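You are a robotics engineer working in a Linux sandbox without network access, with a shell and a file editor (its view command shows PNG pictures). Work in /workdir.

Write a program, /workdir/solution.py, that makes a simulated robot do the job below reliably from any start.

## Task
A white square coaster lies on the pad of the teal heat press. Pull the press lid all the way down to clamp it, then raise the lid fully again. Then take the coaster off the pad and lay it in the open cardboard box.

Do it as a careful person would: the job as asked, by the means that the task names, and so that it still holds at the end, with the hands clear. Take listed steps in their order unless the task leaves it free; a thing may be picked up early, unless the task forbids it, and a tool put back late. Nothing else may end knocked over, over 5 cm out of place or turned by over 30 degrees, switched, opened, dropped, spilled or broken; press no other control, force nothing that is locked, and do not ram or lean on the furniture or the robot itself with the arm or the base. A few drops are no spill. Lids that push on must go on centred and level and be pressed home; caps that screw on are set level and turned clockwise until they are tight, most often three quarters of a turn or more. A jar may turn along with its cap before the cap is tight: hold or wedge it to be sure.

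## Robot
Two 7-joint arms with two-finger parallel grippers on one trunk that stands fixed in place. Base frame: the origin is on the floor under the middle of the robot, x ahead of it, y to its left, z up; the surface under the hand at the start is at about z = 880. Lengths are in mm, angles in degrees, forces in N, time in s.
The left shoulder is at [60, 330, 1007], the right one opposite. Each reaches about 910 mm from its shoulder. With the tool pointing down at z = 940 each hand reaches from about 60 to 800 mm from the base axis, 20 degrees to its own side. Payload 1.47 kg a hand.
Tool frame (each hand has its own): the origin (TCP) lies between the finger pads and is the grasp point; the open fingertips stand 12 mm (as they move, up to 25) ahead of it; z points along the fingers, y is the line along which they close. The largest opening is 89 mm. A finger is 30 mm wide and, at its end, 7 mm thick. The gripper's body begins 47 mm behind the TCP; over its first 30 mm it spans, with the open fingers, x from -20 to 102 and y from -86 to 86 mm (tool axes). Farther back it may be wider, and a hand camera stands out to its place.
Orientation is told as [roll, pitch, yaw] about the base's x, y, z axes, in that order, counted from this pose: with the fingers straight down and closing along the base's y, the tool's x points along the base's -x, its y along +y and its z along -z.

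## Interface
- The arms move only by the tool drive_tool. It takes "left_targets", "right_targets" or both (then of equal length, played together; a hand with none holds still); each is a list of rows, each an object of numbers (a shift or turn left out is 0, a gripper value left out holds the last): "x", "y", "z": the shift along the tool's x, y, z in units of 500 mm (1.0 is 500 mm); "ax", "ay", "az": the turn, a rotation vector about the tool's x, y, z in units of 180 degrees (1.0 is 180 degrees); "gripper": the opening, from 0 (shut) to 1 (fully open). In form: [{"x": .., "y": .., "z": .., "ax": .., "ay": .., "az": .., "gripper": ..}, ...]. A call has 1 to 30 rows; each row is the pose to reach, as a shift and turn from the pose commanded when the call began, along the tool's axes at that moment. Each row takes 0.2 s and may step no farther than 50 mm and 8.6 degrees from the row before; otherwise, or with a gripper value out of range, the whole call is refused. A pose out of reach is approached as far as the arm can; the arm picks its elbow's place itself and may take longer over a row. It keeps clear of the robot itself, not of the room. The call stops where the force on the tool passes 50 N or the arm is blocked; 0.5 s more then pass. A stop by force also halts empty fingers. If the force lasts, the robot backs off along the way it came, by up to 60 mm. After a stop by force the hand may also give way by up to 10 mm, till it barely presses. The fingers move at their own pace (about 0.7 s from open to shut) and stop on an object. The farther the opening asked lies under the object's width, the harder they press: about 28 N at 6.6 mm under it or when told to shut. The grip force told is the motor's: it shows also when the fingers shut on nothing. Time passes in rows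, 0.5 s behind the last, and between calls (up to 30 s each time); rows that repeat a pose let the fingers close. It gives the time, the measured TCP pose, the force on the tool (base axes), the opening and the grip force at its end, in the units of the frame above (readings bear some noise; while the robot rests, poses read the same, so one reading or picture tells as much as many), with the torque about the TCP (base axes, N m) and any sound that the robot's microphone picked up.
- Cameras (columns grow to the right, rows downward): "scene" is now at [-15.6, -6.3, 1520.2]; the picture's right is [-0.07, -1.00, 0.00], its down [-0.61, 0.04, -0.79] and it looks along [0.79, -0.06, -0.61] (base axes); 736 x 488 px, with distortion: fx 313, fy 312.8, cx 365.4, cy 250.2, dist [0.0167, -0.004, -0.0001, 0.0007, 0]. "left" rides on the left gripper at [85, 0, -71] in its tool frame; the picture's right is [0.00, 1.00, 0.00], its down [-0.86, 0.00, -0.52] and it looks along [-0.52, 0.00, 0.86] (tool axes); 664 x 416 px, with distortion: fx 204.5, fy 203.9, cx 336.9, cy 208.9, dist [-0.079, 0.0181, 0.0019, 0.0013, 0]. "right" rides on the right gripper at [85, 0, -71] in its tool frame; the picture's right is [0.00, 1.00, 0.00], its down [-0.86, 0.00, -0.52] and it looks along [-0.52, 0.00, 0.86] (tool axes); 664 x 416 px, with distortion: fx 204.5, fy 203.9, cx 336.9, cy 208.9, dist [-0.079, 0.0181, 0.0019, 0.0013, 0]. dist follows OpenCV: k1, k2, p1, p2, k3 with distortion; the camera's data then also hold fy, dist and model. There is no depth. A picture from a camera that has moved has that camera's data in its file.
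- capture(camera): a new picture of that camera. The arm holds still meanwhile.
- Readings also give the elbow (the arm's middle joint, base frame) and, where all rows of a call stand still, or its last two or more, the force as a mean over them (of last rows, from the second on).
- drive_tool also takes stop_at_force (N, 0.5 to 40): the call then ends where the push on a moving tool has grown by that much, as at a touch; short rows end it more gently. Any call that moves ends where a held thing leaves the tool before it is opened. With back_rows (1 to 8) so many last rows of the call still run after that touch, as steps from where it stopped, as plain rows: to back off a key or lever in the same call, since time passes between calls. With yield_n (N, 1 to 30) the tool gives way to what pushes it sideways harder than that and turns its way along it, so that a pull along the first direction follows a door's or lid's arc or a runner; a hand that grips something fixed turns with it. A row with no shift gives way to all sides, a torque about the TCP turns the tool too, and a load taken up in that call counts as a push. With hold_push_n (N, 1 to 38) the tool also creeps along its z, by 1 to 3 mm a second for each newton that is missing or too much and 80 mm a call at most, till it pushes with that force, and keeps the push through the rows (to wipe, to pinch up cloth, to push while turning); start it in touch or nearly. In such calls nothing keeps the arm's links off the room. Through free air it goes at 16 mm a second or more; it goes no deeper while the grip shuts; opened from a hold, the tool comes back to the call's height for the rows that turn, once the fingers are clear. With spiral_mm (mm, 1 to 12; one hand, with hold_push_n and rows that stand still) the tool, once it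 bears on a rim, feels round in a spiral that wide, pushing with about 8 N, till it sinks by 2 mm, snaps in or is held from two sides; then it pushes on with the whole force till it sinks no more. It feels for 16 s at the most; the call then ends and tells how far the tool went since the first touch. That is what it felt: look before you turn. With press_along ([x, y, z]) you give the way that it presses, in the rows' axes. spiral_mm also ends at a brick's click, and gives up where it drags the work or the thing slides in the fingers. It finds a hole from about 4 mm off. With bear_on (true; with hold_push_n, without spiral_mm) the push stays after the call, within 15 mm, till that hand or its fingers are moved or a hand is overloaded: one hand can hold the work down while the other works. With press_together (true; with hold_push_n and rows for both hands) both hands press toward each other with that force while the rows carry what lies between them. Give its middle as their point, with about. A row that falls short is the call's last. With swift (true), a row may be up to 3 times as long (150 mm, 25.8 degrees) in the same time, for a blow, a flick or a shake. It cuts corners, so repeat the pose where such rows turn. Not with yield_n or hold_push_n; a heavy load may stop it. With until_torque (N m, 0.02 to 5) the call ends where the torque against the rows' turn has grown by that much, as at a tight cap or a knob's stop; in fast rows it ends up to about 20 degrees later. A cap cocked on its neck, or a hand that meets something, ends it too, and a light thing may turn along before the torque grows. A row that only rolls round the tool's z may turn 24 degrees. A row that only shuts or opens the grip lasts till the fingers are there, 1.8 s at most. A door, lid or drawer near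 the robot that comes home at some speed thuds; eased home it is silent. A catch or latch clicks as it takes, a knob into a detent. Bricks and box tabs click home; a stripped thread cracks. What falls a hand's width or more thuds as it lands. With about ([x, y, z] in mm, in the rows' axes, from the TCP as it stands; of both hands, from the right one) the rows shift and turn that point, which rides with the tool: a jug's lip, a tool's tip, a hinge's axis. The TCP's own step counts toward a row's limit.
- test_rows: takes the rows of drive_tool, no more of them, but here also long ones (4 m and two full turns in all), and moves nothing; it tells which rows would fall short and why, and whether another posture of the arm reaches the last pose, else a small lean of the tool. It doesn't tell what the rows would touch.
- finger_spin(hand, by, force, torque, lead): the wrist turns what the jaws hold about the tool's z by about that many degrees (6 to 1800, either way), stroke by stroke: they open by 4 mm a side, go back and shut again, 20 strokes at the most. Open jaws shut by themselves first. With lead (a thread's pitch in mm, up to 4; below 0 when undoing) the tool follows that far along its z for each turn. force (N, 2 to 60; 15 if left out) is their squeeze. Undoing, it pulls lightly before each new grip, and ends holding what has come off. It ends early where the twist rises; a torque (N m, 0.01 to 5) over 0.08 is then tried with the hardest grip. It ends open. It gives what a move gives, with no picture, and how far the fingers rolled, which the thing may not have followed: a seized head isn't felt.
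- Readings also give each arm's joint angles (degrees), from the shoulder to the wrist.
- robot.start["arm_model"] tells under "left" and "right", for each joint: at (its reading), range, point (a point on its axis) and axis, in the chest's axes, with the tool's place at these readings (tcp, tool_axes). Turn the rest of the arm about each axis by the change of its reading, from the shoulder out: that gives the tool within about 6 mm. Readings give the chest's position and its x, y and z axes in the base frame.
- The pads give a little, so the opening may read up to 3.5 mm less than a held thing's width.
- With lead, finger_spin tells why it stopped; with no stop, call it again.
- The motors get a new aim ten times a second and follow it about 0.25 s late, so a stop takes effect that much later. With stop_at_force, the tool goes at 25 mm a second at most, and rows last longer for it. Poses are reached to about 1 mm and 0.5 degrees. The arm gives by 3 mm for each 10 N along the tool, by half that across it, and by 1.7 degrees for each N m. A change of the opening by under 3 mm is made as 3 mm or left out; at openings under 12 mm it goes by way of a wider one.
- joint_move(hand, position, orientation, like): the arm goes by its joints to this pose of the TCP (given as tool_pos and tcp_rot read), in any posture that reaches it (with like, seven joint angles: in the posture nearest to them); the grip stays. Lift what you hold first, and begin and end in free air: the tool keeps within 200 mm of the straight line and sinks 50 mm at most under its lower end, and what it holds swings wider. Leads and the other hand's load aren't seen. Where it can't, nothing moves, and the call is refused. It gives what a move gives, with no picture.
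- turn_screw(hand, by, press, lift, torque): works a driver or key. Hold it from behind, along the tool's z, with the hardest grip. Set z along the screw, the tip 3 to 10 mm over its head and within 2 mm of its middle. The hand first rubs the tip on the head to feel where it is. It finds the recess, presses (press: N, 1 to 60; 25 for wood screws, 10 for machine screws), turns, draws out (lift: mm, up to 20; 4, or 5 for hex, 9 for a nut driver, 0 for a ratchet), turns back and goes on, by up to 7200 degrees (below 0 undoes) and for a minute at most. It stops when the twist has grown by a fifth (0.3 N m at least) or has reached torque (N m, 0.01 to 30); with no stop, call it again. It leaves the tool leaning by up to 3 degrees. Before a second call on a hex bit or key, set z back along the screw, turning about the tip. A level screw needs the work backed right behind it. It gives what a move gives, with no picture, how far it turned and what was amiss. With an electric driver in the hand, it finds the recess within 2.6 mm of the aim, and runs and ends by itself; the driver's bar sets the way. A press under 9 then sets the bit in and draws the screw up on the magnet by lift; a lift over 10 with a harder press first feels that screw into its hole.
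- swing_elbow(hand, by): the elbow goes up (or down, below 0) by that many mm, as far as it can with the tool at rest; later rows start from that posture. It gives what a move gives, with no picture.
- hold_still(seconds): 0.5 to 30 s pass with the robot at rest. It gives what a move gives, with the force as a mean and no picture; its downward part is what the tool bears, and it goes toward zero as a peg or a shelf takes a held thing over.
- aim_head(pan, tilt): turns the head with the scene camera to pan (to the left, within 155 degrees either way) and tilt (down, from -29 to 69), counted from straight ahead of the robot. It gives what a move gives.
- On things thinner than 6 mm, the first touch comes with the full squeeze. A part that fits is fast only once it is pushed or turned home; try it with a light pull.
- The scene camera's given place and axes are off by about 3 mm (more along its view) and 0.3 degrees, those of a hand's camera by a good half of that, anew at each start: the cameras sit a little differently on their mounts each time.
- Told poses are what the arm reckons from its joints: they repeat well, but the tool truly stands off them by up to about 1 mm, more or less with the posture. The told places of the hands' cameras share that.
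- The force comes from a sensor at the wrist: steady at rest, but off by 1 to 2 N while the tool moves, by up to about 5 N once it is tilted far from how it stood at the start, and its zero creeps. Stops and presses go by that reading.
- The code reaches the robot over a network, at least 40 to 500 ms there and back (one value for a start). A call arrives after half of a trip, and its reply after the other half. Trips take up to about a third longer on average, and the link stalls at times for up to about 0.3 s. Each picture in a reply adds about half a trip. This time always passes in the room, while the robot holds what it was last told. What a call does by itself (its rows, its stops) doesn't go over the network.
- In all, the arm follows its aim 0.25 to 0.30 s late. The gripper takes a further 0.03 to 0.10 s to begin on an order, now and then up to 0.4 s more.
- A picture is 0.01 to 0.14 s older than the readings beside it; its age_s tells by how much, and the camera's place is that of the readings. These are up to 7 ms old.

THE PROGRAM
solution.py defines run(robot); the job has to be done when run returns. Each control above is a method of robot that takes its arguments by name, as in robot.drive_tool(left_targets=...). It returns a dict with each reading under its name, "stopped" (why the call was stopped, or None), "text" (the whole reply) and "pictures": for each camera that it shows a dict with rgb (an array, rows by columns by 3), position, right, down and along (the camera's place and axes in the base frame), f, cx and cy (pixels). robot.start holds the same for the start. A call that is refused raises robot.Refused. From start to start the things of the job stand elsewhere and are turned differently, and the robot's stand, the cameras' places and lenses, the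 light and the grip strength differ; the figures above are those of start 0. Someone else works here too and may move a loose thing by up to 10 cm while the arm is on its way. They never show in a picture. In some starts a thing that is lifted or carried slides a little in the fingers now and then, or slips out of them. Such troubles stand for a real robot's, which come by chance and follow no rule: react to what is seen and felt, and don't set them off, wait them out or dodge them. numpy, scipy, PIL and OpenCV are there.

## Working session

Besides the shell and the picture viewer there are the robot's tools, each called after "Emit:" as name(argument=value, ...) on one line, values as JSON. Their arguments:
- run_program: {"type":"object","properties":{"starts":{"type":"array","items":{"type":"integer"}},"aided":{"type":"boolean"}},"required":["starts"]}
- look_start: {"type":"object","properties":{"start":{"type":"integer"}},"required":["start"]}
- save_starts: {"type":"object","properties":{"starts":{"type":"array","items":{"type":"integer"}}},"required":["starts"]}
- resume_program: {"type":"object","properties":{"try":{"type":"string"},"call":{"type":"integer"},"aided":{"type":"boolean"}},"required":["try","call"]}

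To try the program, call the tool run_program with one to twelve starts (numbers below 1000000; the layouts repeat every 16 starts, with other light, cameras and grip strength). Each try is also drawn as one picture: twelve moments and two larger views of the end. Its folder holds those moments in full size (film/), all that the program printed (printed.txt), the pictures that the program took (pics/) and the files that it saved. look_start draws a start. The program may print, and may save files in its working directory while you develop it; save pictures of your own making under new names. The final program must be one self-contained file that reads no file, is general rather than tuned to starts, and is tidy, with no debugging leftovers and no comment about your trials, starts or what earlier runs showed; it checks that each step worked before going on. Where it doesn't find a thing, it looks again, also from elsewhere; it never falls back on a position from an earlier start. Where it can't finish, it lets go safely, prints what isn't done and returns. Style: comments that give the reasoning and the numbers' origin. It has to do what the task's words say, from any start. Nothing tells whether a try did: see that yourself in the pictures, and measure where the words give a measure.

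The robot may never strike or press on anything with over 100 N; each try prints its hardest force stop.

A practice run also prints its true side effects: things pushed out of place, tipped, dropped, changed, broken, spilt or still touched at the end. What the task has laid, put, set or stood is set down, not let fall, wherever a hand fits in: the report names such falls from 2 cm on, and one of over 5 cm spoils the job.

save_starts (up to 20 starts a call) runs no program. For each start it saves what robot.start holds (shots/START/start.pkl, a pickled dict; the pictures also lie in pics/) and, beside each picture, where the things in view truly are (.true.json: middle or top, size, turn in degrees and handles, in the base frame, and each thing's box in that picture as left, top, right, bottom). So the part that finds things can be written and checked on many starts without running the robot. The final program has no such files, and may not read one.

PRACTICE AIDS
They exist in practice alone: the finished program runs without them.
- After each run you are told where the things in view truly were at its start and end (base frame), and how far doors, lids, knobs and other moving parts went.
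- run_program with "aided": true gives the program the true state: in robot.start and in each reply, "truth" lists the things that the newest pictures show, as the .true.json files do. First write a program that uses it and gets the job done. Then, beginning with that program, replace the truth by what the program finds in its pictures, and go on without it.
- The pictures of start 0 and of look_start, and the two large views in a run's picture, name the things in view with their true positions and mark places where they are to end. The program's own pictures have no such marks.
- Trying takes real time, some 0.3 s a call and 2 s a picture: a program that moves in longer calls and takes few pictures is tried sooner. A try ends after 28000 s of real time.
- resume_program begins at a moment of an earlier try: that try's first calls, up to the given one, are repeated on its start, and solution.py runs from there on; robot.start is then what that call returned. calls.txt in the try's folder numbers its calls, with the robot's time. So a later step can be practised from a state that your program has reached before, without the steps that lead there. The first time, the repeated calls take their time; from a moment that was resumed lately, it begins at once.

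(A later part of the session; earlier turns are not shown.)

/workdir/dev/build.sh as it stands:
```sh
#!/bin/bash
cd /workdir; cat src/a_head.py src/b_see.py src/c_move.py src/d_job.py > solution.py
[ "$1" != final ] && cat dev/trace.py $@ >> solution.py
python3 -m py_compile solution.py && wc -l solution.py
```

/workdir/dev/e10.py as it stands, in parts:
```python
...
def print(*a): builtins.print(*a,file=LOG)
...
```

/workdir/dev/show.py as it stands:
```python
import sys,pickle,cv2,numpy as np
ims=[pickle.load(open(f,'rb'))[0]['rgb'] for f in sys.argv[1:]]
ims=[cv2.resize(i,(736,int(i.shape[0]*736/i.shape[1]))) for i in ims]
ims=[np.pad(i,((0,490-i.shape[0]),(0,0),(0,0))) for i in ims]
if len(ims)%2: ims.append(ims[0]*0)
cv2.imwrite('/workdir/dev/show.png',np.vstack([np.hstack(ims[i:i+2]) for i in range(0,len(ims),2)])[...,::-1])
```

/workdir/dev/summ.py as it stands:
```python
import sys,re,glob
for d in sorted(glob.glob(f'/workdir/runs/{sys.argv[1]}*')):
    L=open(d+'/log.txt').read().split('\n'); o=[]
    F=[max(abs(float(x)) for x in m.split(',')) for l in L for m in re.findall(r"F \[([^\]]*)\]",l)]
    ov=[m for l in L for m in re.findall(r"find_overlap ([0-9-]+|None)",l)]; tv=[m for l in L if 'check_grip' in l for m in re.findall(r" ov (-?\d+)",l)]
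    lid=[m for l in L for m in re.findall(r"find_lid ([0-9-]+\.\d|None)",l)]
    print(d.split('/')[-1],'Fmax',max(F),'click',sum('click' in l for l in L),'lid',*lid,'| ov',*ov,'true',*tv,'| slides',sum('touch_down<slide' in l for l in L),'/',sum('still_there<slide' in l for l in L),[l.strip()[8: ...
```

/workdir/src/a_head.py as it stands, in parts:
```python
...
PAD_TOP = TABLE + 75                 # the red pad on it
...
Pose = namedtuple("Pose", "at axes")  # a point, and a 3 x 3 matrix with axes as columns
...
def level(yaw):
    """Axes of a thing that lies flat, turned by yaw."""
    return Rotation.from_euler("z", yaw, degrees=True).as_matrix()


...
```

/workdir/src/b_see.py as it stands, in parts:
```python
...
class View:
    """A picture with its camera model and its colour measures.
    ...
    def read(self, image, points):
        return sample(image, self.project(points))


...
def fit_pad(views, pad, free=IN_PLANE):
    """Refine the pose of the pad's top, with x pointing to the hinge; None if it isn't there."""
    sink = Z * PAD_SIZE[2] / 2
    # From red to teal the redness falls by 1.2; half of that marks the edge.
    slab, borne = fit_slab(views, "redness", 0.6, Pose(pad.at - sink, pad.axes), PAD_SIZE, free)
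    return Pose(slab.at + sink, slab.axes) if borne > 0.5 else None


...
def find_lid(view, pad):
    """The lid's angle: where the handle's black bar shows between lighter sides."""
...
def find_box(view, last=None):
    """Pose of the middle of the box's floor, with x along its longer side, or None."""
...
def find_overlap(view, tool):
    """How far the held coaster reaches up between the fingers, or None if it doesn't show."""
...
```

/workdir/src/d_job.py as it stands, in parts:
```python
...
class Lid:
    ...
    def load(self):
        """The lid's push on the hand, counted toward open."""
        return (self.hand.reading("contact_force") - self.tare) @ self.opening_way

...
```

Emit:
run_program(starts=[68,69,70,71,72,73,74,75,76,77], aided=true)

```text
start 68: the program ran to its end; ended at 128 s after 83 calls; force stops 0; side effects: none; picture: runs/016_start68/film.png
truly, at the start (base frame, mm): heat press lid middle [615.0, 120.0, 1148.0], turned to 65.0 degrees (shut 0.0, open 65.0); coaster with transfer middle [540.0, 120.0, 957.0], turned 0.0 degrees; mailer top [529.0, -152.0, 884.0], turned -11.0 degrees; badge press lever middle [424.0, 505.0, 1183.0], turned to -0.0 degrees (shut 0.0, open 70.0); badge press upper die middle [430.0, 550.0, 1008.0], slid to -0.0 (shut 0.0, open 46.0); heat press  switch middle [338.0, 230.0, 913.0], turned to -0.0 degrees (shut 0.0, open 38.0); sticker pouch middle [300.0, -420.0, 882.0], turned -91.0 degrees; impulse sealer bar middle [608.0, -490.0, 997.0], turned to -0.0 degrees (shut 0.0, open 18.0); sticker pouch middle [300.0, -550.0, 882.0], turned -86.0 degrees; open mailer box middle [529.0, -152.0, 905.0], turned -11.0 degrees; impulse sealer middle [570.0, -500.0, 922.0],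 turned -90.0 degrees; impulse sealer timer knob middle [461.0, -600.0, 909.0], turned to 0.0 degrees (shut 0.0, open 270.0); heat press middle [550.0, 120.0, 945.0], turned -90.0 degrees
truly, at the end (base frame, mm): heat press lid middle [615.0, 120.0, 1148.0], turned to 64.8 degrees (shut 0.0, open 65.0); coaster with transfer middle [565.0, -158.0, 886.0], turned -11.0 degrees; mailer top [532.0, -153.0, 884.0], turned -11.0 degrees; open mailer box middle [532.0, -153.0, 905.0], turned -11.0 degrees; badge press lever middle [424.0, 505.0, 1183.0], turned to -0.0 degrees (shut 0.0, open 70.0); heat press middle [550.0, 120.0, 945.0], turned -90.0 degrees; impulse sealer bar middle [608.0, -490.0, 997.0], turned to -0.0 degrees (shut 0.0, open 18.0); impulse sealer middle [570.0, -500.0, 922.0], turned -90.0 degrees; sticker pouch middle [300.0, -420.0, 882.0], turned -91.0 degrees; heat press cord middle [808.0, 120.0, 1001.0]; badge press upper die middle [430.0, 550.0, 1008.0], slid to -0.0 (shut 0.0, open 46.0); heat press plug middle [821.0, 120.0, 1150.0], turned -90.0 degrees; impulse sealer cord middle [787.0, -500.0, 973.0]; heat press  switch middle [338.0, 230.0, 913.0], turned to -0.0 degrees (shut 0.0, open 38.0)
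truly, parts that move: heat press lid turns from 0 (shut) to 65 (open) degrees: 65 at the start, 0.1 to 65 on the way, 64.8 at the end; badge press lever turns from 0 (shut) to 70 (open) degrees: -0 at the start, -0 to -0 on the way, -0 at the end; badge press upper die slides from 0 (shut) to 46 (open) mm: -0 at the start, -0 to -0 on the way, -0 at the end; heat press  switch turns from 0 (shut) to 38 (open) degrees: -0 at the start, -0 to -0 on the way, -0 at the end; impulse sealer bar turns from 0 (shut) to 18 (open) degrees: -0 at the start, -0 to -0 on the way, -0 at the end; impulse sealer timer knob turns from 0 (shut) to 270 (open) degrees: 0 at the start, 0 to 0 on the way, 0 at the end
Done: the lid was clamped and raised again, and the coaster lies in the box.

start 69: the program ran to its end; ended at 112 s after 87 calls; force stops 0; side effects: none; picture: runs/016_start69/film.png
truly, at the start (base frame, mm): heat press lid middle [615.0, 220.0, 1148.0], turned to 65.0 degrees (shut 0.0, open 65.0); coaster with transfer middle [540.0, 220.0, 957.0], turned 0.0 degrees; mailer top [272.0, -40.0, 884.0], turned -92.0 degrees; badge press lever middle [424.0, 605.0, 1183.0], turned to -0.0 degrees (shut 0.0, open 70.0); heat press  switch middle [338.0, 330.0, 913.0], turned to -0.0 degrees (shut 0.0, open 38.0); sticker pouch middle [300.0, -320.0, 882.0], turned -91.0 degrees; sticker pouch middle [300.0, -450.0, 882.0], turned -86.0 degrees; impulse sealer bar middle [608.0, -390.0, 997.0], turned to -0.0 degrees (shut 0.0, open 18.0); impulse sealer timer knob middle [461.0, -500.0, 909.0], turned to 0.0 degrees (shut 0.0, open 270.0); badge press upper die middle [430.0, 650.0, 1008.0], slid to -0.0 (shut 0.0, open 46.0); heat press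 middle [550.0, 220.0, 945.0], turned -90.0 degrees; impulse sealer middle [570.0, -400.0, 922.0], turned -90.0 degrees; open mailer box middle [272.0, -40.0, 905.0], turned -92.0 degrees
truly, at the end (base frame, mm): heat press lid middle [615.0, 220.0, 1148.0], turned to 64.8 degrees (shut 0.0, open 65.0); coaster with transfer middle [298.0, -41.0, 886.0], turned -2.0 degrees; mailer top [275.0, -40.0, 884.0], turned -92.0 degrees; open mailer box middle [275.0, -40.0, 905.0], turned -92.0 degrees; badge press lever middle [424.0, 605.0, 1183.0], turned to -0.0 degrees (shut 0.0, open 70.0); sticker pouch middle [300.0, -320.0, 882.0], turned -91.0 degrees; heat press  switch middle [338.0, 330.0, 913.0], turned to -0.0 degrees (shut 0.0, open 38.0); badge press upper die middle [430.0, 650.0, 1008.0], slid to -0.0 (shut 0.0, open 46.0); heat press middle [550.0, 220.0, 945.0], turned -90.0 degrees; sticker pouch middle [300.0, -450.0, 882.0], turned -86.0 degrees
truly, parts that move: heat press lid turns from 0 (shut) to 65 (open) degrees: 65 at the start, 0.1 to 65 on the way, 64.8 at the end; badge press lever turns from 0 (shut) to 70 (open) degrees: -0 at the start, -0 to -0 on the way, -0 at the end; heat press  switch turns from 0 (shut) to 38 (open) degrees: -0 at the start, -0 to -0 on the way, -0 at the end; impulse sealer bar turns from 0 (shut) to 18 (open) degrees: -0 at the start, -0 to -0 on the way, -0 at the end; impulse sealer timer knob turns from 0 (shut) to 270 (open) degrees: 0 at the start, 0 to 0 on the way, 0 at the end; badge press upper die slides from 0 (shut) to 46 (open) mm: -0 at the start, -0 to -0 on the way, -0 at the end
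Done: the lid was clamped and raised again, and the coaster lies in the box.

start 70: the program ran to its end; ended at 103 s after 84 calls; force stops 0; side effects: none; picture: runs/016_start70/film.png
truly, at the start (base frame, mm): heat press lid middle [665.0, 220.0, 1148.0], turned to 65.0 degrees (shut 0.0, open 65.0); coaster with transfer middle [590.0, 220.0, 957.0], turned 0.0 degrees; mailer top [373.0, -153.0, 884.0], turned 6.0 degrees; badge press lever middle [474.0, 605.0, 1183.0], turned to -0.0 degrees (shut 0.0, open 70.0); heat press  switch middle [388.0, 330.0, 913.0], turned to -0.0 degrees (shut 0.0, open 38.0); sticker pouch middle [350.0, -320.0, 882.0], turned -91.0 degrees; sticker pouch middle [350.0, -450.0, 882.0], turned -86.0 degrees; open mailer box middle [373.0, -153.0, 905.0], turned 6.0 degrees; impulse sealer timer knob middle [511.0, -500.0, 909.0], turned to 0.0 degrees (shut 0.0, open 270.0); impulse sealer bar middle [658.0, -390.0, 997.0], turned to -0.0 degrees (shut 0.0, open 18.0); badge press upper die middle [480.0, 650.0, 1008.0], slid to -0.0 (shut 0.0, open 46.0); heat press middle [600.0, 220.0, 945.0], turned -90.0 degrees; impulse sealer middle [620.0, -400.0, 922.0], turned -90.0 degrees
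truly, at the end (base frame, mm): heat press lid middle [665.0, 220.0, 1148.0], turned to 64.8 degrees (shut 0.0, open 65.0); coaster with transfer middle [408.0, -149.0, 886.0], turned 6.0 degrees; mailer top [375.0, -152.0, 884.0], turned 6.0 degrees; open mailer box middle [375.0, -152.0, 905.0], turned 6.0 degrees; sticker pouch middle [350.0, -320.0, 882.0], turned -91.0 degrees; badge press lever middle [474.0, 605.0, 1183.0], turned to -0.0 degrees (shut 0.0, open 70.0); sticker pouch middle [350.0, -450.0, 882.0], turned -86.0 degrees; impulse sealer bar middle [658.0, -390.0, 997.0], turned to -0.0 degrees (shut 0.0, open 18.0); impulse sealer middle [620.0, -400.0, 922.0], turned -90.0 degrees; impulse sealer timer knob middle [511.0, -500.0, 909.0], turned to 0.0 degrees (shut 0.0, open 270.0); badge press upper die middle [480.0, 650.0, 1008.0], slid to -0.0 (shut 0.0, open 46.0); heat press  switch middle [388.0, 330.0, 913.0], turned to -0.0 degrees (shut 0.0, open 38.0)
truly, parts that move: heat press lid turns from 0 (shut) to 65 (open) degrees: 65 at the start, 0.1 to 65 on the way, 64.8 at the end; badge press lever turns from 0 (shut) to 70 (open) degrees: -0 at the start, -0 to -0 on the way, -0 at the end; heat press  switch turns from 0 (shut) to 38 (open) degrees: -0 at the start, -0 to -0 on the way, -0 at the end; impulse sealer timer knob turns from 0 (shut) to 270 (open) degrees: 0 at the start, 0 to 0 on the way, 0 at the end; impulse sealer bar turns from 0 (shut) to 18 (open) degrees: -0 at the start, -0 to -0 on the way, -0 at the end; badge press upper die slides from 0 (shut) to 46 (open) mm: -0 at the start, -0 to -0 on the way, -0 at the end
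Done: the lid was clamped and raised again, and the coaster lies in the box.

start 71: the program ran to its end; ended at 126 s after 84 calls; force stops 0; side effects: none; picture: runs/016_start71/film.png
truly, at the start (base frame, mm): heat press lid middle [615.0, 170.0, 1148.0], turned to 65.0 degrees (shut 0.0, open 65.0); coaster with transfer middle [540.0, 170.0, 957.0], turned 0.0 degrees; mailer top [501.0, -93.0, 884.0], turned 93.0 degrees; badge press lever middle [424.0, 555.0, 1183.0], turned to -0.0 degrees (shut 0.0, open 70.0); heat press  switch middle [338.0, 280.0, 913.0], turned to -0.0 degrees (shut 0.0, open 38.0); sticker pouch middle [300.0, -370.0, 882.0], turned -91.0 degrees; badge press upper die middle [430.0, 600.0, 1008.0], slid to -0.0 (shut 0.0, open 46.0); impulse sealer bar middle [608.0, -440.0, 997.0], turned to -0.0 degrees (shut 0.0, open 18.0); sticker pouch middle [300.0, -500.0, 882.0], turned -86.0 degrees; impulse sealer timer knob middle [461.0, -550.0, 909.0], turned to 0.0 degrees (shut 0.0, open 270.0); heat press middle [550.0, 170.0, 945.0], turned -90.0 degrees; impulse sealer middle [570.0, -450.0, 922.0], turned -90.0 degrees; open mailer box middle [501.0, -93.0, 905.0], turned 93.0 degrees
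truly, at the end (base frame, mm): heat press lid middle [615.0, 170.0, 1147.0], turned to 64.8 degrees (shut 0.0, open 65.0); coaster with transfer middle [527.0, -89.0, 886.0], turned 3.0 degrees; mailer top [504.0, -93.0, 884.0], turned 93.0 degrees; open mailer box middle [504.0, -93.0, 905.0], turned 93.0 degrees; badge press lever middle [424.0, 555.0, 1183.0], turned to -0.0 degrees (shut 0.0, open 70.0); heat press middle [550.0, 170.0, 945.0], turned -90.0 degrees; impulse sealer bar middle [608.0, -440.0, 997.0], turned to -0.0 degrees (shut 0.0, open 18.0); sticker pouch middle [300.0, -370.0, 882.0], turned -91.0 degrees; impulse sealer middle [570.0, -450.0, 922.0], turned -90.0 degrees; badge press upper die middle [430.0, 600.0, 1008.0], slid to -0.0 (shut 0.0, open 46.0); heat press cord middle [808.0, 170.0, 1001.0]; heat press  switch middle [338.0, 280.0, 913.0], turned to -0.0 degrees (shut 0.0, open 38.0); heat press plug middle [821.0, 170.0, 1150.0], turned -90.0 degrees
truly, parts that move: heat press lid turns from 0 (shut) to 65 (open) degrees: 65 at the start, 0.1 to 65 on the way, 64.8 at the end; badge press lever turns from 0 (shut) to 70 (open) degrees: -0 at the start, -0 to -0 on the way, -0 at the end; heat press  switch turns from 0 (shut) to 38 (open) degrees: -0 at the start, -0 to -0 on the way, -0 at the end; badge press upper die slides from 0 (shut) to 46 (open) mm: -0 at the start, -0 to -0 on the way, -0 at the end; impulse sealer bar turns from 0 (shut) to 18 (open) degrees: -0 at the start, -0 to -0 on the way, -0 at the end; impulse sealer timer knob turns from 0 (shut) to 270 (open) degrees: 0 at the start, 0 to 0 on the way, 0 at the end
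Done: the lid was clamped and raised again, and the coaster lies in the box.

start 72: the program ran to its end; ended at 104 s after 85 calls; force stops 0; side effects: none; picture: runs/016_start72/film.png
truly, at the start (base frame, mm): heat press lid middle [615.0, 120.0, 1148.0], turned to 65.0 degrees (shut 0.0, open 65.0); coaster with transfer middle [540.0, 120.0, 957.0], turned 0.0 degrees; mailer top [500.0, -186.0, 884.0], turned 68.0 degrees; badge press lever middle [424.0, 505.0, 1183.0], turned to -0.0 degrees (shut 0.0, open 70.0); badge press upper die middle [430.0, 550.0, 1008.0], slid to -0.0 (shut 0.0, open 46.0); heat press  switch middle [338.0, 230.0, 913.0], turned to -0.0 degrees (shut 0.0, open 38.0); sticker pouch middle [300.0, -420.0, 882.0], turned -91.0 degrees; impulse sealer bar middle [608.0, -490.0, 997.0], turned to -0.0 degrees (shut 0.0, open 18.0); open mailer box middle [500.0, -186.0, 905.0], turned 68.0 degrees; sticker pouch middle [300.0, -550.0, 882.0], turned -86.0 degrees; impulse sealer middle [570.0, -500.0, 922.0], turned -90.0 degrees; impulse sealer timer knob middle [461.0, -600.0, 909.0], turned to 0.0 degrees (shut 0.0, open 270.0); heat press middle [550.0, 120.0, 945.0], turned -90.0 degrees
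truly, at the end (base frame, mm): heat press lid middle [615.0, 120.0, 1148.0], turned to 64.9 degrees (shut 0.0, open 65.0); coaster with transfer middle [525.0, -193.0, 886.0], turned -22.0 degrees; mailer top [502.0, -187.0, 884.0], turned 68.0 degrees; open mailer box middle [502.0, -187.0, 905.0], turned 68.0 degrees; badge press lever middle [424.0, 505.0, 1183.0], turned to -0.0 degrees (shut 0.0, open 70.0); heat press middle [550.0, 120.0, 945.0], turned -90.0 degrees; impulse sealer bar middle [608.0, -490.0, 997.0], turned to -0.0 degrees (shut 0.0, open 18.0); sticker pouch middle [300.0, -420.0, 882.0], turned -91.0 degrees; impulse sealer middle [570.0, -500.0, 922.0], turned -90.0 degrees; badge press upper die middle [430.0, 550.0, 1008.0], slid to -0.0 (shut 0.0, open 46.0); heat press  switch middle [338.0, 230.0, 913.0], turned to -0.0 degrees (shut 0.0, open 38.0); impulse sealer timer knob middle [461.0, -600.0, 909.0], turned to 0.0 degrees (shut 0.0, open 270.0); heat press cord middle [808.0, 120.0, 1001.0]; impulse sealer cord middle [787.0, -500.0, 973.0]; sticker pouch middle [300.0, -550.0, 882.0], turned -86.0 degrees
truly, parts that move: heat press lid turns from 0 (shut) to 65 (open) degrees: 65 at the start, 0.1 to 65 on the way, 64.9 at the end; badge press lever turns from 0 (shut) to 70 (open) degrees: -0 at the start, -0 to -0 on the way, -0 at the end; badge press upper die slides from 0 (shut) to 46 (open) mm: -0 at the start, -0 to -0 on the way, -0 at the end; heat press  switch turns from 0 (shut) to 38 (open) degrees: -0 at the start, -0 to -0 on the way, -0 at the end; impulse sealer bar turns from 0 (shut) to 18 (open) degrees: -0 at the start, -0 to -0 on the way, -0 at the end; impulse sealer timer knob turns from 0 (shut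) to 270 (open) degrees: 0 at the start, 0 to 0 on the way, 0 at the end
Done: the lid was clamped and raised again, and the coaster lies in the box.

start 73: the program ran to its end; ended at 111 s after 91 calls; force stops 0; side effects: none; picture: runs/016_start73/film.png
truly, at the start (base frame, mm): heat press lid middle [665.0, 170.0, 1148.0], turned to 65.0 degrees (shut 0.0, open 65.0); coaster with transfer middle [590.0, 170.0, 957.0], turned 0.0 degrees; mailer top [355.0, -96.0, 884.0], turned 81.0 degrees; badge press lever middle [474.0, 555.0, 1183.0], turned to -0.0 degrees (shut 0.0, open 70.0); heat press  switch middle [388.0, 280.0, 913.0], turned to -0.0 degrees (shut 0.0, open 38.0); sticker pouch middle [350.0, -370.0, 882.0], turned -91.0 degrees; badge press upper die middle [480.0, 600.0, 1008.0], slid to -0.0 (shut 0.0, open 46.0); sticker pouch middle [350.0, -500.0, 882.0], turned -86.0 degrees; open mailer box middle [355.0, -96.0, 905.0], turned 81.0 degrees; impulse sealer bar middle [658.0, -440.0, 997.0], turned to -0.0 degrees (shut 0.0, open 18.0); impulse sealer timer knob middle [511.0, -550.0, 909.0], turned to 0.0 degrees (shut 0.0, open 270.0); heat press middle [600.0, 170.0, 945.0], turned -90.0 degrees
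truly, at the end (base frame, mm): heat press lid middle [665.0, 170.0, 1147.0], turned to 64.8 degrees (shut 0.0, open 65.0); coaster with transfer middle [382.0, -98.0, 886.0], turned -9.0 degrees; mailer top [358.0, -97.0, 884.0], turned 81.0 degrees; open mailer box middle [358.0, -97.0, 905.0], turned 81.0 degrees; badge press lever middle [474.0, 555.0, 1183.0], turned to -0.0 degrees (shut 0.0, open 70.0); sticker pouch middle [350.0, -370.0, 882.0], turned -91.0 degrees; heat press middle [600.0, 170.0, 945.0], turned -90.0 degrees; badge press upper die middle [480.0, 600.0, 1008.0], slid to -0.0 (shut 0.0, open 46.0); sticker pouch middle [350.0, -500.0, 882.0], turned -86.0 degrees
truly, parts that move: heat press lid turns from 0 (shut) to 65 (open) degrees: 65 at the start, 0.1 to 65 on the way, 64.8 at the end; badge press lever turns from 0 (shut) to 70 (open) degrees: -0 at the start, -0 to -0 on the way, -0 at the end; heat press  switch turns from 0 (shut) to 38 (open) degrees: -0 at the start, -0 to -0 on the way, -0 at the end; badge press upper die slides from 0 (shut) to 46 (open) mm: -0 at the start, -0 to -0 on the way, -0 at the end; impulse sealer bar turns from 0 (shut) to 18 (open) degrees: -0 at the start, -0 to -0 on the way, -0 at the end; impulse sealer timer knob turns from 0 (shut) to 270 (open) degrees: 0 at the start, 0 to 0 on the way, 0 at the end
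Done: the lid was clamped and raised again, and the coaster lies in the box.

start 74: the program ran to its end; ended at 132 s after 102 calls; force stops 0; side effects: none; picture: runs/016_start74/film.png
truly, at the start (base frame, mm): heat press lid middle [665.0, 220.0, 1148.0], turned to 65.0 degrees (shut 0.0, open 65.0); coaster with transfer middle [590.0, 220.0, 957.0], turned 0.0 degrees; mailer top [443.0, -71.0, 884.0], turned 119.0 degrees; badge press lever middle [474.0, 605.0, 1183.0], turned to -0.0 degrees (shut 0.0, open 70.0); heat press  switch middle [388.0, 330.0, 913.0], turned to -0.0 degrees (shut 0.0, open 38.0); sticker pouch middle [350.0, -320.0, 882.0], turned -91.0 degrees; sticker pouch middle [350.0, -450.0, 882.0], turned -86.0 degrees; impulse sealer timer knob middle [511.0, -500.0, 909.0], turned to 0.0 degrees (shut 0.0, open 270.0); impulse sealer bar middle [658.0, -390.0, 997.0], turned to -0.0 degrees (shut 0.0, open 18.0); badge press upper die middle [480.0, 650.0, 1008.0], slid to -0.0 (shut 0.0, open 46.0); heat press middle [600.0, 220.0, 945.0], turned -90.0 degrees; open mailer box middle [443.0, -71.0, 905.0], turned 119.0 degrees; impulse sealer middle [620.0, -400.0, 922.0], turned -90.0 degrees
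truly, at the end (base frame, mm): heat press lid middle [665.0, 220.0, 1147.0], turned to 64.7 degrees (shut 0.0, open 65.0); coaster with transfer middle [464.0, -56.0, 886.0], turned 29.0 degrees; mailer top [446.0, -70.0, 884.0], turned 119.0 degrees; open mailer box middle [446.0, -70.0, 905.0], turned 119.0 degrees; badge press lever middle [474.0, 605.0, 1183.0], turned to -0.0 degrees (shut 0.0, open 70.0); sticker pouch middle [350.0, -320.0, 882.0], turned -91.0 degrees; heat press middle [600.0, 220.0, 945.0], turned -90.0 degrees; impulse sealer bar middle [658.0, -390.0, 997.0], turned to -0.0 degrees (shut 0.0, open 18.0); impulse sealer middle [620.0, -400.0, 922.0], turned -90.0 degrees; sticker pouch middle [350.0, -450.0, 882.0], turned -86.0 degrees; badge press upper die middle [480.0, 650.0, 1008.0], slid to -0.0 (shut 0.0, open 46.0); heat press  switch middle [388.0, 330.0, 913.0], turned to -0.0 degrees (shut 0.0, open 38.0); impulse sealer timer knob middle [511.0, -500.0, 909.0], turned to 0.0 degrees (shut 0.0, open 270.0)
truly, parts that move: heat press lid turns from 0 (shut) to 65 (open) degrees: 65 at the start, 0.1 to 65 on the way, 64.7 at the end; badge press lever turns from 0 (shut) to 70 (open) degrees: -0 at the start, -0 to -0 on the way, -0 at the end; heat press  switch turns from 0 (shut) to 38 (open) degrees: -0 at the start, -0 to -0 on the way, -0 at the end; impulse sealer timer knob turns from 0 (shut) to 270 (open) degrees: 0 at the start, 0 to 0 on the way, 0 at the end; impulse sealer bar turns from 0 (shut) to 18 (open) degrees: -0 at the start, -0 to -0 on the way, -0 at the end; badge press upper die slides from 0 (shut) to 46 (open) mm: -0 at the start, -0 to -0 on the way, -0 at the end
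Done: the lid was clamped and raised again, and the coaster lies in the box.

start 75: the program ran to its end; ended at 125 s after 85 calls; force stops 0; side effects: none; picture: runs/016_start75/film.png
truly, at the start (base frame, mm): heat press lid middle [615.0, 170.0, 1148.0], turned to 65.0 degrees (shut 0.0, open 65.0); coaster with transfer middle [540.0, 170.0, 957.0], turned 0.0 degrees; mailer top [504.0, -107.0, 884.0], turned -141.0 degrees; badge press lever middle [424.0, 555.0, 1183.0], turned to -0.0 degrees (shut 0.0, open 70.0); heat press  switch middle [338.0, 280.0, 913.0], turned to -0.0 degrees (shut 0.0, open 38.0); sticker pouch middle [300.0, -370.0, 882.0], turned -91.0 degrees; badge press upper die middle [430.0, 600.0, 1008.0], slid to -0.0 (shut 0.0, open 46.0); impulse sealer bar middle [608.0, -440.0, 997.0], turned to -0.0 degrees (shut 0.0, open 18.0); sticker pouch middle [300.0, -500.0, 882.0], turned -86.0 degrees; impulse sealer timer knob middle [461.0, -550.0, 909.0], turned to 0.0 degrees (shut 0.0, open 270.0); heat press middle [550.0, 170.0, 945.0], turned -90.0 degrees; impulse sealer middle [570.0, -450.0, 922.0], turned -90.0 degrees; open mailer box middle [504.0, -107.0, 905.0], turned -141.0 degrees
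truly, at the end (base frame, mm): heat press lid middle [615.0, 170.0, 1148.0], turned to 64.8 degrees (shut 0.0, open 65.0); coaster with transfer middle [532.0, -83.0, 886.0], turned 40.0 degrees; mailer top [507.0, -105.0, 884.0], turned -140.0 degrees; open mailer box middle [507.0, -105.0, 905.0], turned -140.0 degrees; badge press lever middle [424.0, 555.0, 1183.0], turned to -0.0 degrees (shut 0.0, open 70.0); heat press middle [550.0, 170.0, 945.0], turned -90.0 degrees; impulse sealer bar middle [608.0, -440.0, 997.0], turned to -0.0 degrees (shut 0.0, open 18.0); sticker pouch middle [300.0, -370.0, 882.0], turned -91.0 degrees; impulse sealer middle [570.0, -450.0, 922.0], turned -90.0 degrees; badge press upper die middle [430.0, 600.0, 1008.0], slid to -0.0 (shut 0.0, open 46.0); heat press cord middle [808.0, 170.0, 1001.0]; heat press  switch middle [338.0, 280.0, 913.0], turned to -0.0 degrees (shut 0.0, open 38.0); heat press plug middle [821.0, 170.0, 1150.0], turned -90.0 degrees; impulse sealer cord middle [787.0, -450.0, 973.0]
truly, parts that move: heat press lid turns from 0 (shut) to 65 (open) degrees: 65 at the start, 0.1 to 65 on the way, 64.8 at the end; badge press lever turns from 0 (shut) to 70 (open) degrees: -0 at the start, -0 to -0 on the way, -0 at the end; heat press  switch turns from 0 (shut) to 38 (open) degrees: -0 at the start, -0 to -0 on the way, -0 at the end; badge press upper die slides from 0 (shut) to 46 (open) mm: -0 at the start, -0 to -0 on the way, -0 at the end; impulse sealer bar turns from 0 (shut) to 18 (open) degrees: -0 at the start, -0 to -0 on the way, -0 at the end; impulse sealer timer knob turns from 0 (shut) to 270 (open) degrees: 0 at the start, 0 to 0 on the way, 0 at the end
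Done: the lid was clamped and raised again, and the coaster lies in the box.

start 76: the program ran to its end; ended at 102 s after 88 calls; force stops 0; side effects: none; picture: runs/016_start76/film.png
truly, at the start (base frame, mm): heat press lid middle [615.0, 120.0, 1148.0], turned to 65.0 degrees (shut 0.0, open 65.0); coaster with transfer middle [540.0, 120.0, 957.0], turned 0.0 degrees; mailer top [592.0, -196.0, 884.0], turned 114.0 degrees; badge press lever middle [424.0, 505.0, 1183.0], turned to -0.0 degrees (shut 0.0, open 70.0); badge press upper die middle [430.0, 550.0, 1008.0], slid to -0.0 (shut 0.0, open 46.0); heat press  switch middle [338.0, 230.0, 913.0], turned to -0.0 degrees (shut 0.0, open 38.0); sticker pouch middle [300.0, -420.0, 882.0], turned -91.0 degrees; impulse sealer bar middle [608.0, -490.0, 997.0], turned to -0.0 degrees (shut 0.0, open 18.0); sticker pouch middle [300.0, -550.0, 882.0], turned -86.0 degrees; impulse sealer middle [570.0, -500.0, 922.0], turned -90.0 degrees; impulse sealer timer knob middle [461.0, -600.0, 909.0], turned to 0.0 degrees (shut 0.0, open 270.0); heat press middle [550.0, 120.0, 945.0], turned -90.0 degrees; open mailer box middle [592.0, -196.0, 905.0], turned 114.0 degrees
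truly, at the end (base frame, mm): heat press lid middle [615.0, 120.0, 1148.0], turned to 64.9 degrees (shut 0.0, open 65.0); coaster with transfer middle [616.0, -178.0, 886.0], turned 24.0 degrees; mailer top [597.0, -194.0, 884.0], turned 114.0 degrees; open mailer box middle [597.0, -194.0, 905.0], turned 114.0 degrees; badge press lever middle [424.0, 505.0, 1183.0], turned to -0.0 degrees (shut 0.0, open 70.0); impulse sealer bar middle [608.0, -490.0, 997.0], turned to -0.0 degrees (shut 0.0, open 18.0); impulse sealer middle [570.0, -500.0, 922.0], turned -90.0 degrees; heat press middle [550.0, 120.0, 945.0], turned -90.0 degrees; impulse sealer cord middle [787.0, -500.0, 973.0]; heat press cord middle [808.0, 120.0, 1001.0]; sticker pouch middle [300.0, -420.0, 882.0], turned -91.0 degrees; badge press upper die middle [430.0, 550.0, 1008.0], slid to -0.0 (shut 0.0, open 46.0); impulse sealer plug middle [821.0, -500.0, 1150.0], turned -90.0 degrees; heat press plug middle [821.0, 120.0, 1150.0], turned -90.0 degrees; heat press  switch middle [338.0, 230.0, 913.0], turned to -0.0 degrees (shut 0.0, open 38.0); impulse sealer timer knob middle [461.0, -600.0, 909.0], turned to 0.0 degrees (shut 0.0, open 270.0)
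truly, parts that move: heat press lid turns from 0 (shut) to 65 (open) degrees: 65 at the start, 0.1 to 65 on the way, 64.9 at the end; badge press lever turns from 0 (shut) to 70 (open) degrees: -0 at the start, -0 to -0 on the way, -0 at the end; badge press upper die slides from 0 (shut) to 46 (open) mm: -0 at the start, -0 to -0 on the way, -0 at the end; heat press  switch turns from 0 (shut) to 38 (open) degrees: -0 at the start, -0 to -0 on the way, -0 at the end; impulse sealer bar turns from 0 (shut) to 18 (open) degrees: -0 at the start, -0 to -0 on the way, -0 at the end; impulse sealer timer knob turns from 0 (shut) to 270 (open) degrees: 0 at the start, 0 to 0 on the way, 0 at the end
Done: the lid was clamped and raised again, and the coaster lies in the box.

start 77: the program ran to its end; ended at 108 s after 84 calls; force stops 0; side effects: none; picture: runs/016_start77/film.png
truly, at the start (base frame, mm): heat press lid middle [615.0, 120.0, 1148.0], turned to 65.0 degrees (shut 0.0, open 65.0); coaster with transfer middle [540.0, 120.0, 957.0], turned 0.0 degrees; mailer top [489.0, -213.0, 884.0], turned -34.0 degrees; badge press lever middle [424.0, 505.0, 1183.0], turned to -0.0 degrees (shut 0.0, open 70.0); badge press upper die middle [430.0, 550.0, 1008.0], slid to -0.0 (shut 0.0, open 46.0); heat press  switch middle [338.0, 230.0, 913.0], turned to -0.0 degrees (shut 0.0, open 38.0); sticker pouch middle [300.0, -420.0, 882.0], turned -91.0 degrees; open mailer box middle [489.0, -213.0, 905.0], turned -34.0 degrees; impulse sealer bar middle [608.0, -490.0, 997.0], turned to -0.0 degrees (shut 0.0, open 18.0); sticker pouch middle [300.0, -550.0, 882.0], turned -86.0 degrees; impulse sealer middle [570.0, -500.0, 922.0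], turned -90.0 degrees; impulse sealer timer knob middle [461.0, -600.0, 909.0], turned to 0.0 degrees (shut 0.0, open 270.0); heat press middle [550.0, 120.0, 945.0], turned -90.0 degrees
truly, at the end (base frame, mm): heat press lid middle [615.0, 120.0, 1148.0], turned to 64.9 degrees (shut 0.0, open 65.0); coaster with transfer middle [519.0, -234.0, 886.0], turned -34.0 degrees; mailer top [492.0, -215.0, 884.0], turned -34.0 degrees; open mailer box middle [492.0, -215.0, 905.0], turned -34.0 degrees; badge press lever middle [424.0, 505.0, 1183.0], turned to -0.0 degrees (shut 0.0, open 70.0); impulse sealer bar middle [608.0, -490.0, 997.0], turned to -0.0 degrees (shut 0.0, open 18.0); sticker pouch middle [300.0, -420.0, 882.0], turned -91.0 degrees; impulse sealer middle [570.0, -500.0, 922.0], turned -90.0 degrees; heat press middle [550.0, 120.0, 945.0], turned -90.0 degrees; badge press upper die middle [430.0, 550.0, 1008.0], slid to -0.0 (shut 0.0, open 46.0); impulse sealer timer knob middle [461.0, -600.0, 909.0], turned to 0.0 degrees (shut 0.0, open 270.0); sticker pouch middle [300.0, -550.0, 882.0], turned -86.0 degrees; impulse sealer cord middle [787.0, -500.0, 973.0]; heat press  switch middle [338.0, 230.0, 913.0], turned to -0.0 degrees (shut 0.0, open 38.0)
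truly, parts that move: heat press lid turns from 0 (shut) to 65 (open) degrees: 65 at the start, 0.1 to 65 on the way, 64.9 at the end; badge press lever turns from 0 (shut) to 70 (open) degrees: -0 at the start, -0 to -0 on the way, -0 at the end; badge press upper die slides from 0 (shut) to 46 (open) mm: -0 at the start, -0 to -0 on the way, -0 at the end; heat press  switch turns from 0 (shut) to 38 (open) degrees: -0 at the start, -0 to -0 on the way, -0 at the end; impulse sealer bar turns from 0 (shut) to 18 (open) degrees: -0 at the start, -0 to -0 on the way, -0 at the end; impulse sealer timer knob turns from 0 (shut) to 270 (open) degrees: 0 at the start, 0 to 0 on the way, 0 at the end
Done: the lid was clamped and raised again, and the coaster lies in the box.
```

```bash
cd /workdir; python3 dev/summ.py 016; for d in runs/01[56]*; do echo -n "${d:9} box: "; grep -o 'fit_box \[[0-9.]*' $d/log.txt | cut -d[ -f2 | tr '\n' ' '; echo -n " still: "; grep -A1 still_there $d/log.txt | grep -o '[0-9.]*\]$' | tr '\n]' '  '; echo; done; sed -n '/scoop<pick/,$p' runs/016_start74/log.txt | cut -c1-150 | head -44; cp solution.py dev/good_016_traced.py; dev/build.sh final; cp solution.py dev/good_016_final.py
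```

```text
016_start68 Fmax 18.7 click 1 lid 65.0 64.4 64.6 64.8 | ov 59 56 true 52 53 | slides 1 / 1  
016_start69 Fmax 21.8 click 1 lid 63.0 64.4 64.6 62.8 | ov 47 54 true 52 52 | slides 1 / 1  
016_start70 Fmax 20.2 click 1 lid 65.4 64.4 64.2 65.4 | ov None 60 true 51 52 | slides 1 / 1  
016_start71 Fmax 22.4 click 1 lid 65.6 64.8 64.8 65.4 | ov 63 61 true 53 52 | slides 1 / 1  
016_start72 Fmax 26.4 click 1 lid 64.2 64.4 64.6 64.0 | ov 45 46 true 53 52 | slides 1 / 1  
016_start73 Fmax 24.0 click 1 lid 65.8 64.2 64.2 65.6 | ov 61 62 true 52 52 | slides 1 / 2  
016_start74 Fmax 23.2 click 1 lid 63.0 64.6 64.4 62.2 | ov 38 38 35 None 34 true 52 52 52 53 51 | slides 1 / 1  
016_start75 Fmax 22.1 click 1 lid 64.8 64.8 64.8 64.4 | ov 49 48 true 52 51 | slides 1 / 1  
016_start76 Fmax 22.1 click 1 lid 65.4 64.6 64.6 65.0 | ov 56 56 true 53 51 | slides 1 / 2  
016_start77 Fmax 22.0 click 1 lid 62.8 64.2 64.4 62.6 | ov 41 45 true 52 53 | slides 1 / 1  
start50 box: 0.56 0.69 0.55 0.54  still: 0.84  0.85  
start62 box: 0.74 0.48 0.68 0.65  still: 0.81  0.81  0.89  
start63 box: 0.66 0.71 0.63 0.63  still: 0.81  0.91  
start64 box: 0.65 0.61 0.54 0.53  still: 0.00  0.84  0.89  
start65 box: 0.71 0.61 0.55 0.54  still: 0.82  0.82  
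start67 box: 0.63 0.61 0.46 0.46  still: 0.85  0.92  
start68 box: 0.59 0.56 0.60 0.57  still: 0.83  0.83  
start69 box: 0.80 0.67 0.73 0.66  still: 0.82  0.82  
start70 box: 0.71 0.64 0.63 0.60  still: 0.81  0.85  
start71 box: 0.70 0.58 0.67 0.66  still: 0.82  0.86  
start72 box: 0.69 0.62 0.66 0.62  still: 0.82  0.88  
start73 box: 0.73 0.57 0.66 0.67  still: 0.00  0.83  0.89  
start74 box: 0.59 0.57 0.54 0.57  still: 0.82  0.92  
start75 box: 0.67 0.60 0.72 0.53  still: 0.82  0.84  
start76 box: 0.59 0.33 0.59 0.50  still: 0.00  0.84  0.92  
start77 box: 0.62 0.59 0.61 0.56  still: 0.83  0.82  
 56 scoop<pick                 t=66.3 r [437.3, 164.3, 979.4] [55, 0, -80] F [-0.5, -1.3, -2.1] gap 19.9  
 57 still_there<scoop          t= LOOK right co [507.0, 179.0, 957.0] y10.0 t0
        = fit_coaster [([517.4, 176.5, 954.1] y9.5 t0) 0.92]
 58 touch_down<scoop           t=68.4 r [438.2, 164.4, 969.4] [55, 0, -80] F [-0.7, -1.4, -1.3] gap 19.6 STOP  the force on the tool changed by as muc
 59 scoop<pick                 t=70.5 r [461.9, 168.7, 970.6] [55, 0, -80] F [-1.1, -1.6, -2.4] gap 19.9  
 60 grip<scoop                 t=71.6 r [461.9, 168.7, 974.2] [56, 0, -80] F [-1.4, -1.8, 1.8] gap 10.9  
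 61 scoop<pick                 t=73.5 r [477.5, 171.4, 1016.0] [54, 0, -80] F [-1.6, -1.9, 0.5] gap 4.5  
 62 scoop<pick                 t=75.4 r [532.0, 179.9, 1056.4] [17, 0, -80] F [-0.3, -0.7, -0.6] gap 3.9  
 63 touch_down<stand_on        t=76.7 r [532.0, 180.0, 1056.2] [18, 0, -80] F [-0.3, -0.9, -0.2] gap 3.9 STOP  the force on the tool changed by as muc
 64 grip<lift                  t=77.8 r [531.9, 180.0, 1056.2] [18, 0, -80] F [-0.3, -0.9, -0.6] gap 12.0  
 65 lift<pick                  t=79.8 r [542.9, 181.7, 1020.2] [18, 0, -80] F [-0.5, -0.7, -0.3] gap 12.0  
 66 grip<lift                  t=80.9 r [542.9, 181.7, 1020.4] [18, 0, -80] F [-0.3, -0.6, -0.2] gap 3.9  
 67 lift<pick                  t=82.2 r [534.1, 180.5, 1048.7] [18, 0, -80] F [-0.4, -0.4, -0.9] gap 3.9  
 68 check_grip<lift            t= LOOK scene co [540.0, 184.0, 1029.0] y10.0 t72 ov 52
        = fit_coaster [([544.4, 180.8, 1016.4] y10.3 t73) 0.52]
        = find_overlap 38.46
 69 touch_down<stand_on        t=86.0 r [534.3, 180.8, 1020.6] [18, 0, -80] F [-0.4, -1.1, -0.2] gap 3.9 STOP  the force on the tool changed by as muc
 70 grip<lift                  t=87.1 r [534.2, 180.9, 1020.5] [18, 0, -80] F [-0.3, -0.8, -0.8] gap 12.0  
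 71 lift<pick                  t=87.9 r [534.2, 180.9, 1020.6] [18, 0, -80] F [-0.3, -0.9, -0.8] gap 12.0  
 72 grip<lift                  t=89.0 r [534.3, 180.9, 1020.6] [18, 0, -80] F [-0.2, -0.9, -0.8] gap 3.9  
 73 lift<pick                  t=90.3 r [525.1, 179.2, 1049.1] [18, 0, -80] F [-0.6, -0.8, -0.6] gap 3.9  
 74 check_grip<lift            t= LOOK scene co [531.0, 183.0, 1030.0] y10.0 t72 ov 52
        = fit_coaster [([535.6, 179.2, 1016.3] y15.3 t72) 0.47]
        = find_overlap 38.00
 75 touch_down<stand_on        t=94.1 r [525.2, 179.3, 1020.4] [18, 0, -80] F [-0.1, -1.0, 0.2] gap 3.9 STOP  the force on the tool changed by as much
 76 grip<lift                  t=95.2 r [525.2, 179.4, 1020.3] [18, 0, -80] F [-0.2, -0.7, -0.2] gap 12.0  
 77 lift<pick                  t=96.0 r [525.2, 179.4, 1020.4] [18, 0, -80] F [-0.3, -0.9, -0.1] gap 12.0  
 78 grip<lift                  t=97.1 r [525.3, 179.4, 1020.4] [18, 0, -80] F [-0.1, -0.7, 0.0] gap 3.9  
 79 lift<pick                  t=98.4 r [516.5, 177.8, 1048.7] [18, 0, -80] F [-0.5, -0.8, -0.6] gap 3.9  
 80 check_grip<lift            t= LOOK scene co [522.0, 181.0, 1029.0] y10.0 t72 ov 52
        = fit_coaster [([527.9, 177.2, 1013.9] y15.7 t72) 0.47]
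        = find_overlap 35.85
 81 touch_down<stand_on        t=102.2 r [516.0, 177.4, 1020.4] [18, 0, -80] F [-0.5, -1.3, 0.4] gap 3.9 STOP  the force on the tool changed by as muc
 82 grip<lift                  t=103.2 r [516.0, 177.4, 1020.3] [18, 0, -80] F [-0.4, -1.0, -0.6] gap 12.0  
 83 lift<pick                  t=104.1 r [516.0, 177.4, 1020.4] [18, 0, -80] F [-0.4, -0.9, -0.6] gap 12.0  
 84 grip<lift                  t=105.2 r [516.1, 177.4, 1020.5] [18, 0, -80] F [-0.2, -1.0, -0.5] gap 3.9  
 85 lift<pick                  t=106.3 r [507.3, 176.2, 1048.2] [18, 0, -80] F [-1.1, -1.0, -1.2] gap 3.9  
 86 check_grip<lift            t= LOOK scene co [513.0, 180.0, 1030.0] y10.0 t72 ov 53
        = fit_coaster [([517.4, 175.7, 1017.0] y15.6 t72) 0.34]
        = find_overlap None
 87 pick<move_coaster          t=108.5 r [478.8, 25.8, 1048.7] [12, 0, -90] F [-0.3, -0.5, -0.8] gap 3.9  
 88 hover<set_in               t=110.0 r [472.9, -55.0, 1042.3] [12, 0, -61] F [0.4, -0.3, -0.4] gap 3.9  
 89 set_in<move_coaster        t= LOOK right co [475.0, -50.0, 1022.0] y28.0 t78 ov 52 box [443.0, -71.0] 119.0
 90 find_box<box_has_moved     t= LOOK scene co [475.0, -50.0, 1022.0] y28.0 t78 ov 52 box [443.0, -71.0] 119.0
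1122 solution.py
```

```bash
cd /workdir/runs; python3 ../dev/show.py 016_start74/*set_in_right.pkl 016_start76/*set_in_right.pkl 016_start74/068*.pkl $(ls 015_start67/*find_box_scene.pkl | tail -1)
```

```text
(no output)
```

View /workdir/dev/show.png

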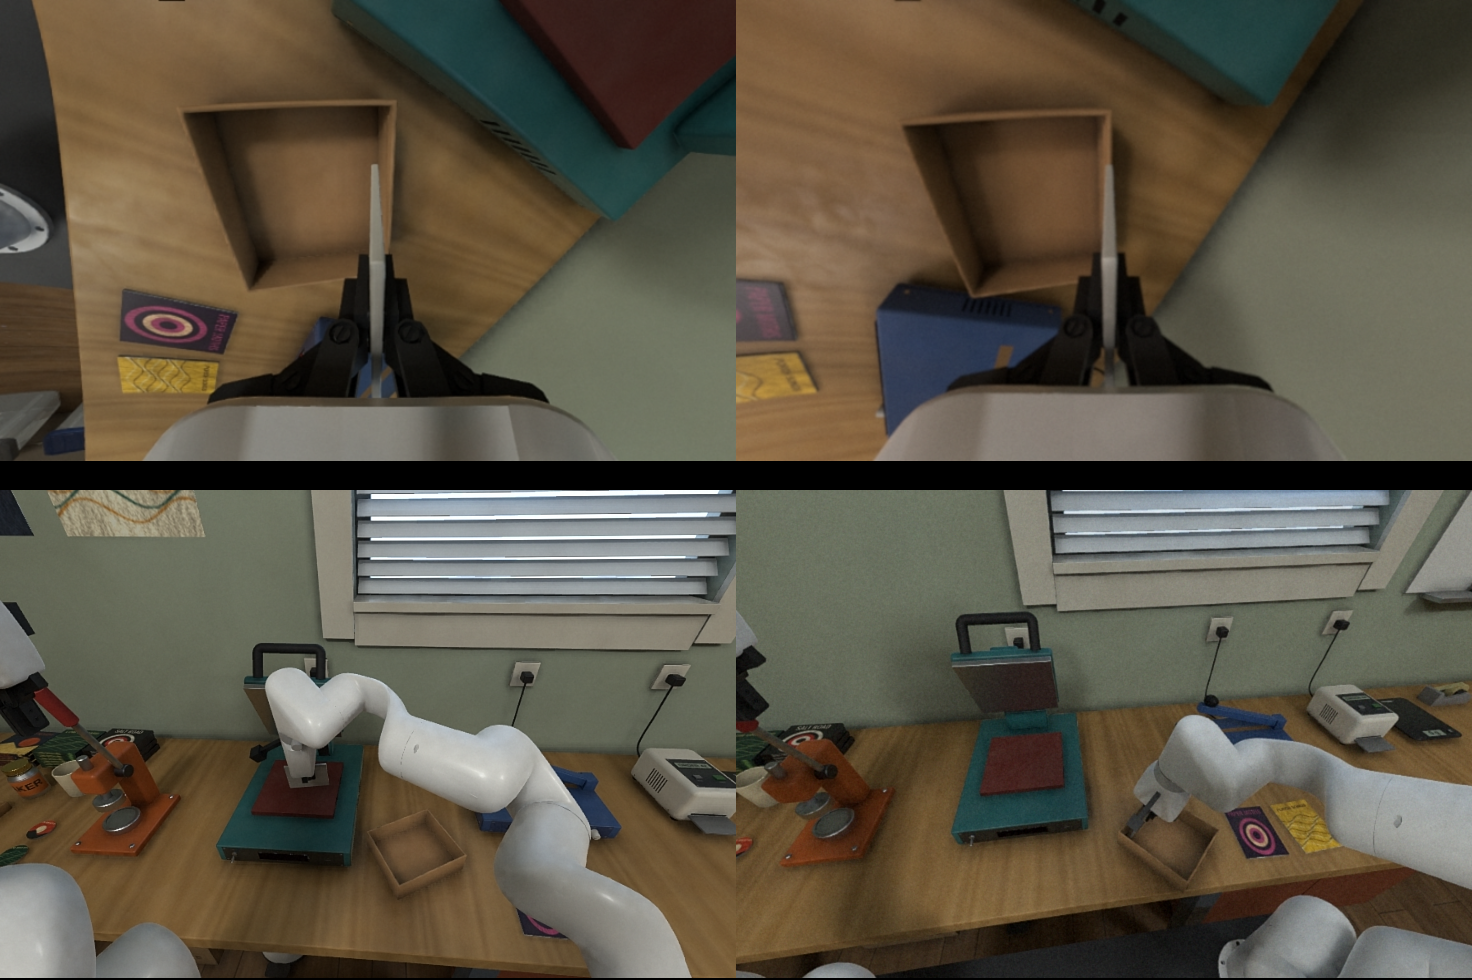

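```bash
cd /workdir; cat > dev/t5.py <<'E'
import glob,pickle,sys,re
exec(open('/workdir/src/a_head.py').read()+open('/workdir/src/b_see.py').read()+open('/workdir/src/c_move.py').read())
for d in sorted(glob.glob('/workdir/runs/01[56]*')):
    log=open(d+'/log.txt').read()
    pad=[np.array(eval(m)) for m in re.findall(r"fit_pad \((\[[^\]]*\])",log)]
    padl=Pose(pad[2],level(0))
    p,L,T=pickle.load(open(sorted(glob.glob(d+'/*find_coaster_scene.pkl'))[-1],'rb'))
    k=T['heat press']; tp=np.array([k.get('centre',k.get('top'))[0]-10,k.get('centre',k.get('top'))[1],PAD_TOP])
    err=fit_pad([View(p)],padl).at-padl.at
    o=f'{d[-7:]} padl {(padl.at-tp).round(1)[:2]} err {err.round(1)[:2]} ov'
    for f in sorted(glob.glob(d+'/*check_grip*.pkl'))[-2:]:
        p,L,T=pickle.load(open(f,'rb')); R=Rotation.from_euler('xyz',L['right_tcp_rot'],degrees=True).as_matrix()*[-1,1,-1]
        tool=Pose(np.array(L['right_tool_pos']),R); true=72.4-(np.array(T['coaster with transfer']['centre'])-tool.at)@R[:,2]
        for e in (0,1):
            v=View(p); v.origin=v.origin-e*err; s=find_overlap(v,tool); o+=(' ' if e==0 else '>')+('None' if s is None else '%.0f'%(s-true))
    p,L,T=pickle.load(open(sorted(glob.glob(d+'/*find_box_scene.pkl'))[0],'rb')); o+=' box'
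    for e in (0,1):
        v=View(p); v.origin=v.origin-e*err; b=find_box(v); o+=' %s'%(b.at[:2]-T['mailer']['top'][:2]).round(0)
    p,L,T=pickle.load(open(sorted(glob.glob(d+'/*_run_code_scene.pkl'))[-1],'rb')); o+=' lid'
    for e in (0,1):
        v=View(p); v.origin=v.origin-e*err; o+=' %.1f'%find_lid(v,padl)
    print(o)
E
python3 dev/t5.py
```

```text
start50 padl [1.1 1. ] err [-5.  -4.2] ov -4>5 -5>2 box [-6. -0.] [-1.  4.] lid 63.2 63.8
start62 padl [-1.2 -2.6] err [2.5 4.3] ov 4>-1 1>0 box [-0.  3.] [-3. -1.] lid 64.8 64.6
start63 padl [ 2.2 -2.7] err [-8.4  0.3] ov -9>4 -10>3 box [-6.  2.] [2. 2.] lid 62.8 63.6
start64 padl [ 0.1 -0.6] err [ 1.4 -0.8] ov 3>1 1>-1 box [-1. -2.] [-2. -1.] lid 65.0 64.8
start65 padl [-1.1 -2. ] err [ 4.8 -1.4] ov 5>-1 5>-5 box [ 3. -4.] [-3. -3.] lid 65.2 64.8
start67 padl [-0.6  0.6] err [ 6.2 -2.2] ov 5>-3 None>None box [ 5. -1.] [-2.  1.] lid 65.2 64.6
start68 padl [0.  0.8] err [ 3.2 -2.1] ov 7>3 4>1 box [ 2. -1.] [-1.  1.] lid 65.0 64.6
start69 padl [ 1.9 -1.3] err [-4.8 -2.8] ov -4>3 3>13 box [ 1. -0.] [6. 3.] lid 62.6 63.0
start70 padl [2.4 0.5] err [2.2 9.3] ov None>None 8>3 box [2. 8.] [-0. -1.] lid 65.4 65.2
start71 padl [0.2 2.3] err [ 6.  -4.8] ov 11>3 10>3 box [ 5. -3.] [-1.  1.] lid 65.6 65.0
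start72 padl [5.  0.4] err [-10.4   0.5] ov -7>9 -6>5 box [-6.  1.] [5. 1.] lid 63.4 64.4
start73 padl [3.9 3.9] err [ 3.6 -8.6] ov 10>7 10>3 box [ 3. -3.] [-0.  6.] lid 65.2 65.0
start74 padl [1.8 2.3] err [-12.  -11.7] ov None>None -17>13 box [-9. -5.] [3. 6.] lid 62.2 63.4
start75 padl [-1.  -2.9] err [-1.3  0.8] ov -2>-1 -2>-1 box [-3. -2.] [-2. -3.] lid 64.6 64.6
start76 padl [2.4 0.5] err [-2.1  6.3] ov 4>6 6>5 box [-1.  5.] [ 2. -1.] lid 65.0 65.2
start77 padl [-3.6 -2.2] err [-2.  -1.7] ov -10>-7 -7>-6 box [-5. -1.] [-3.  0.] lid 63.0 63.2
```

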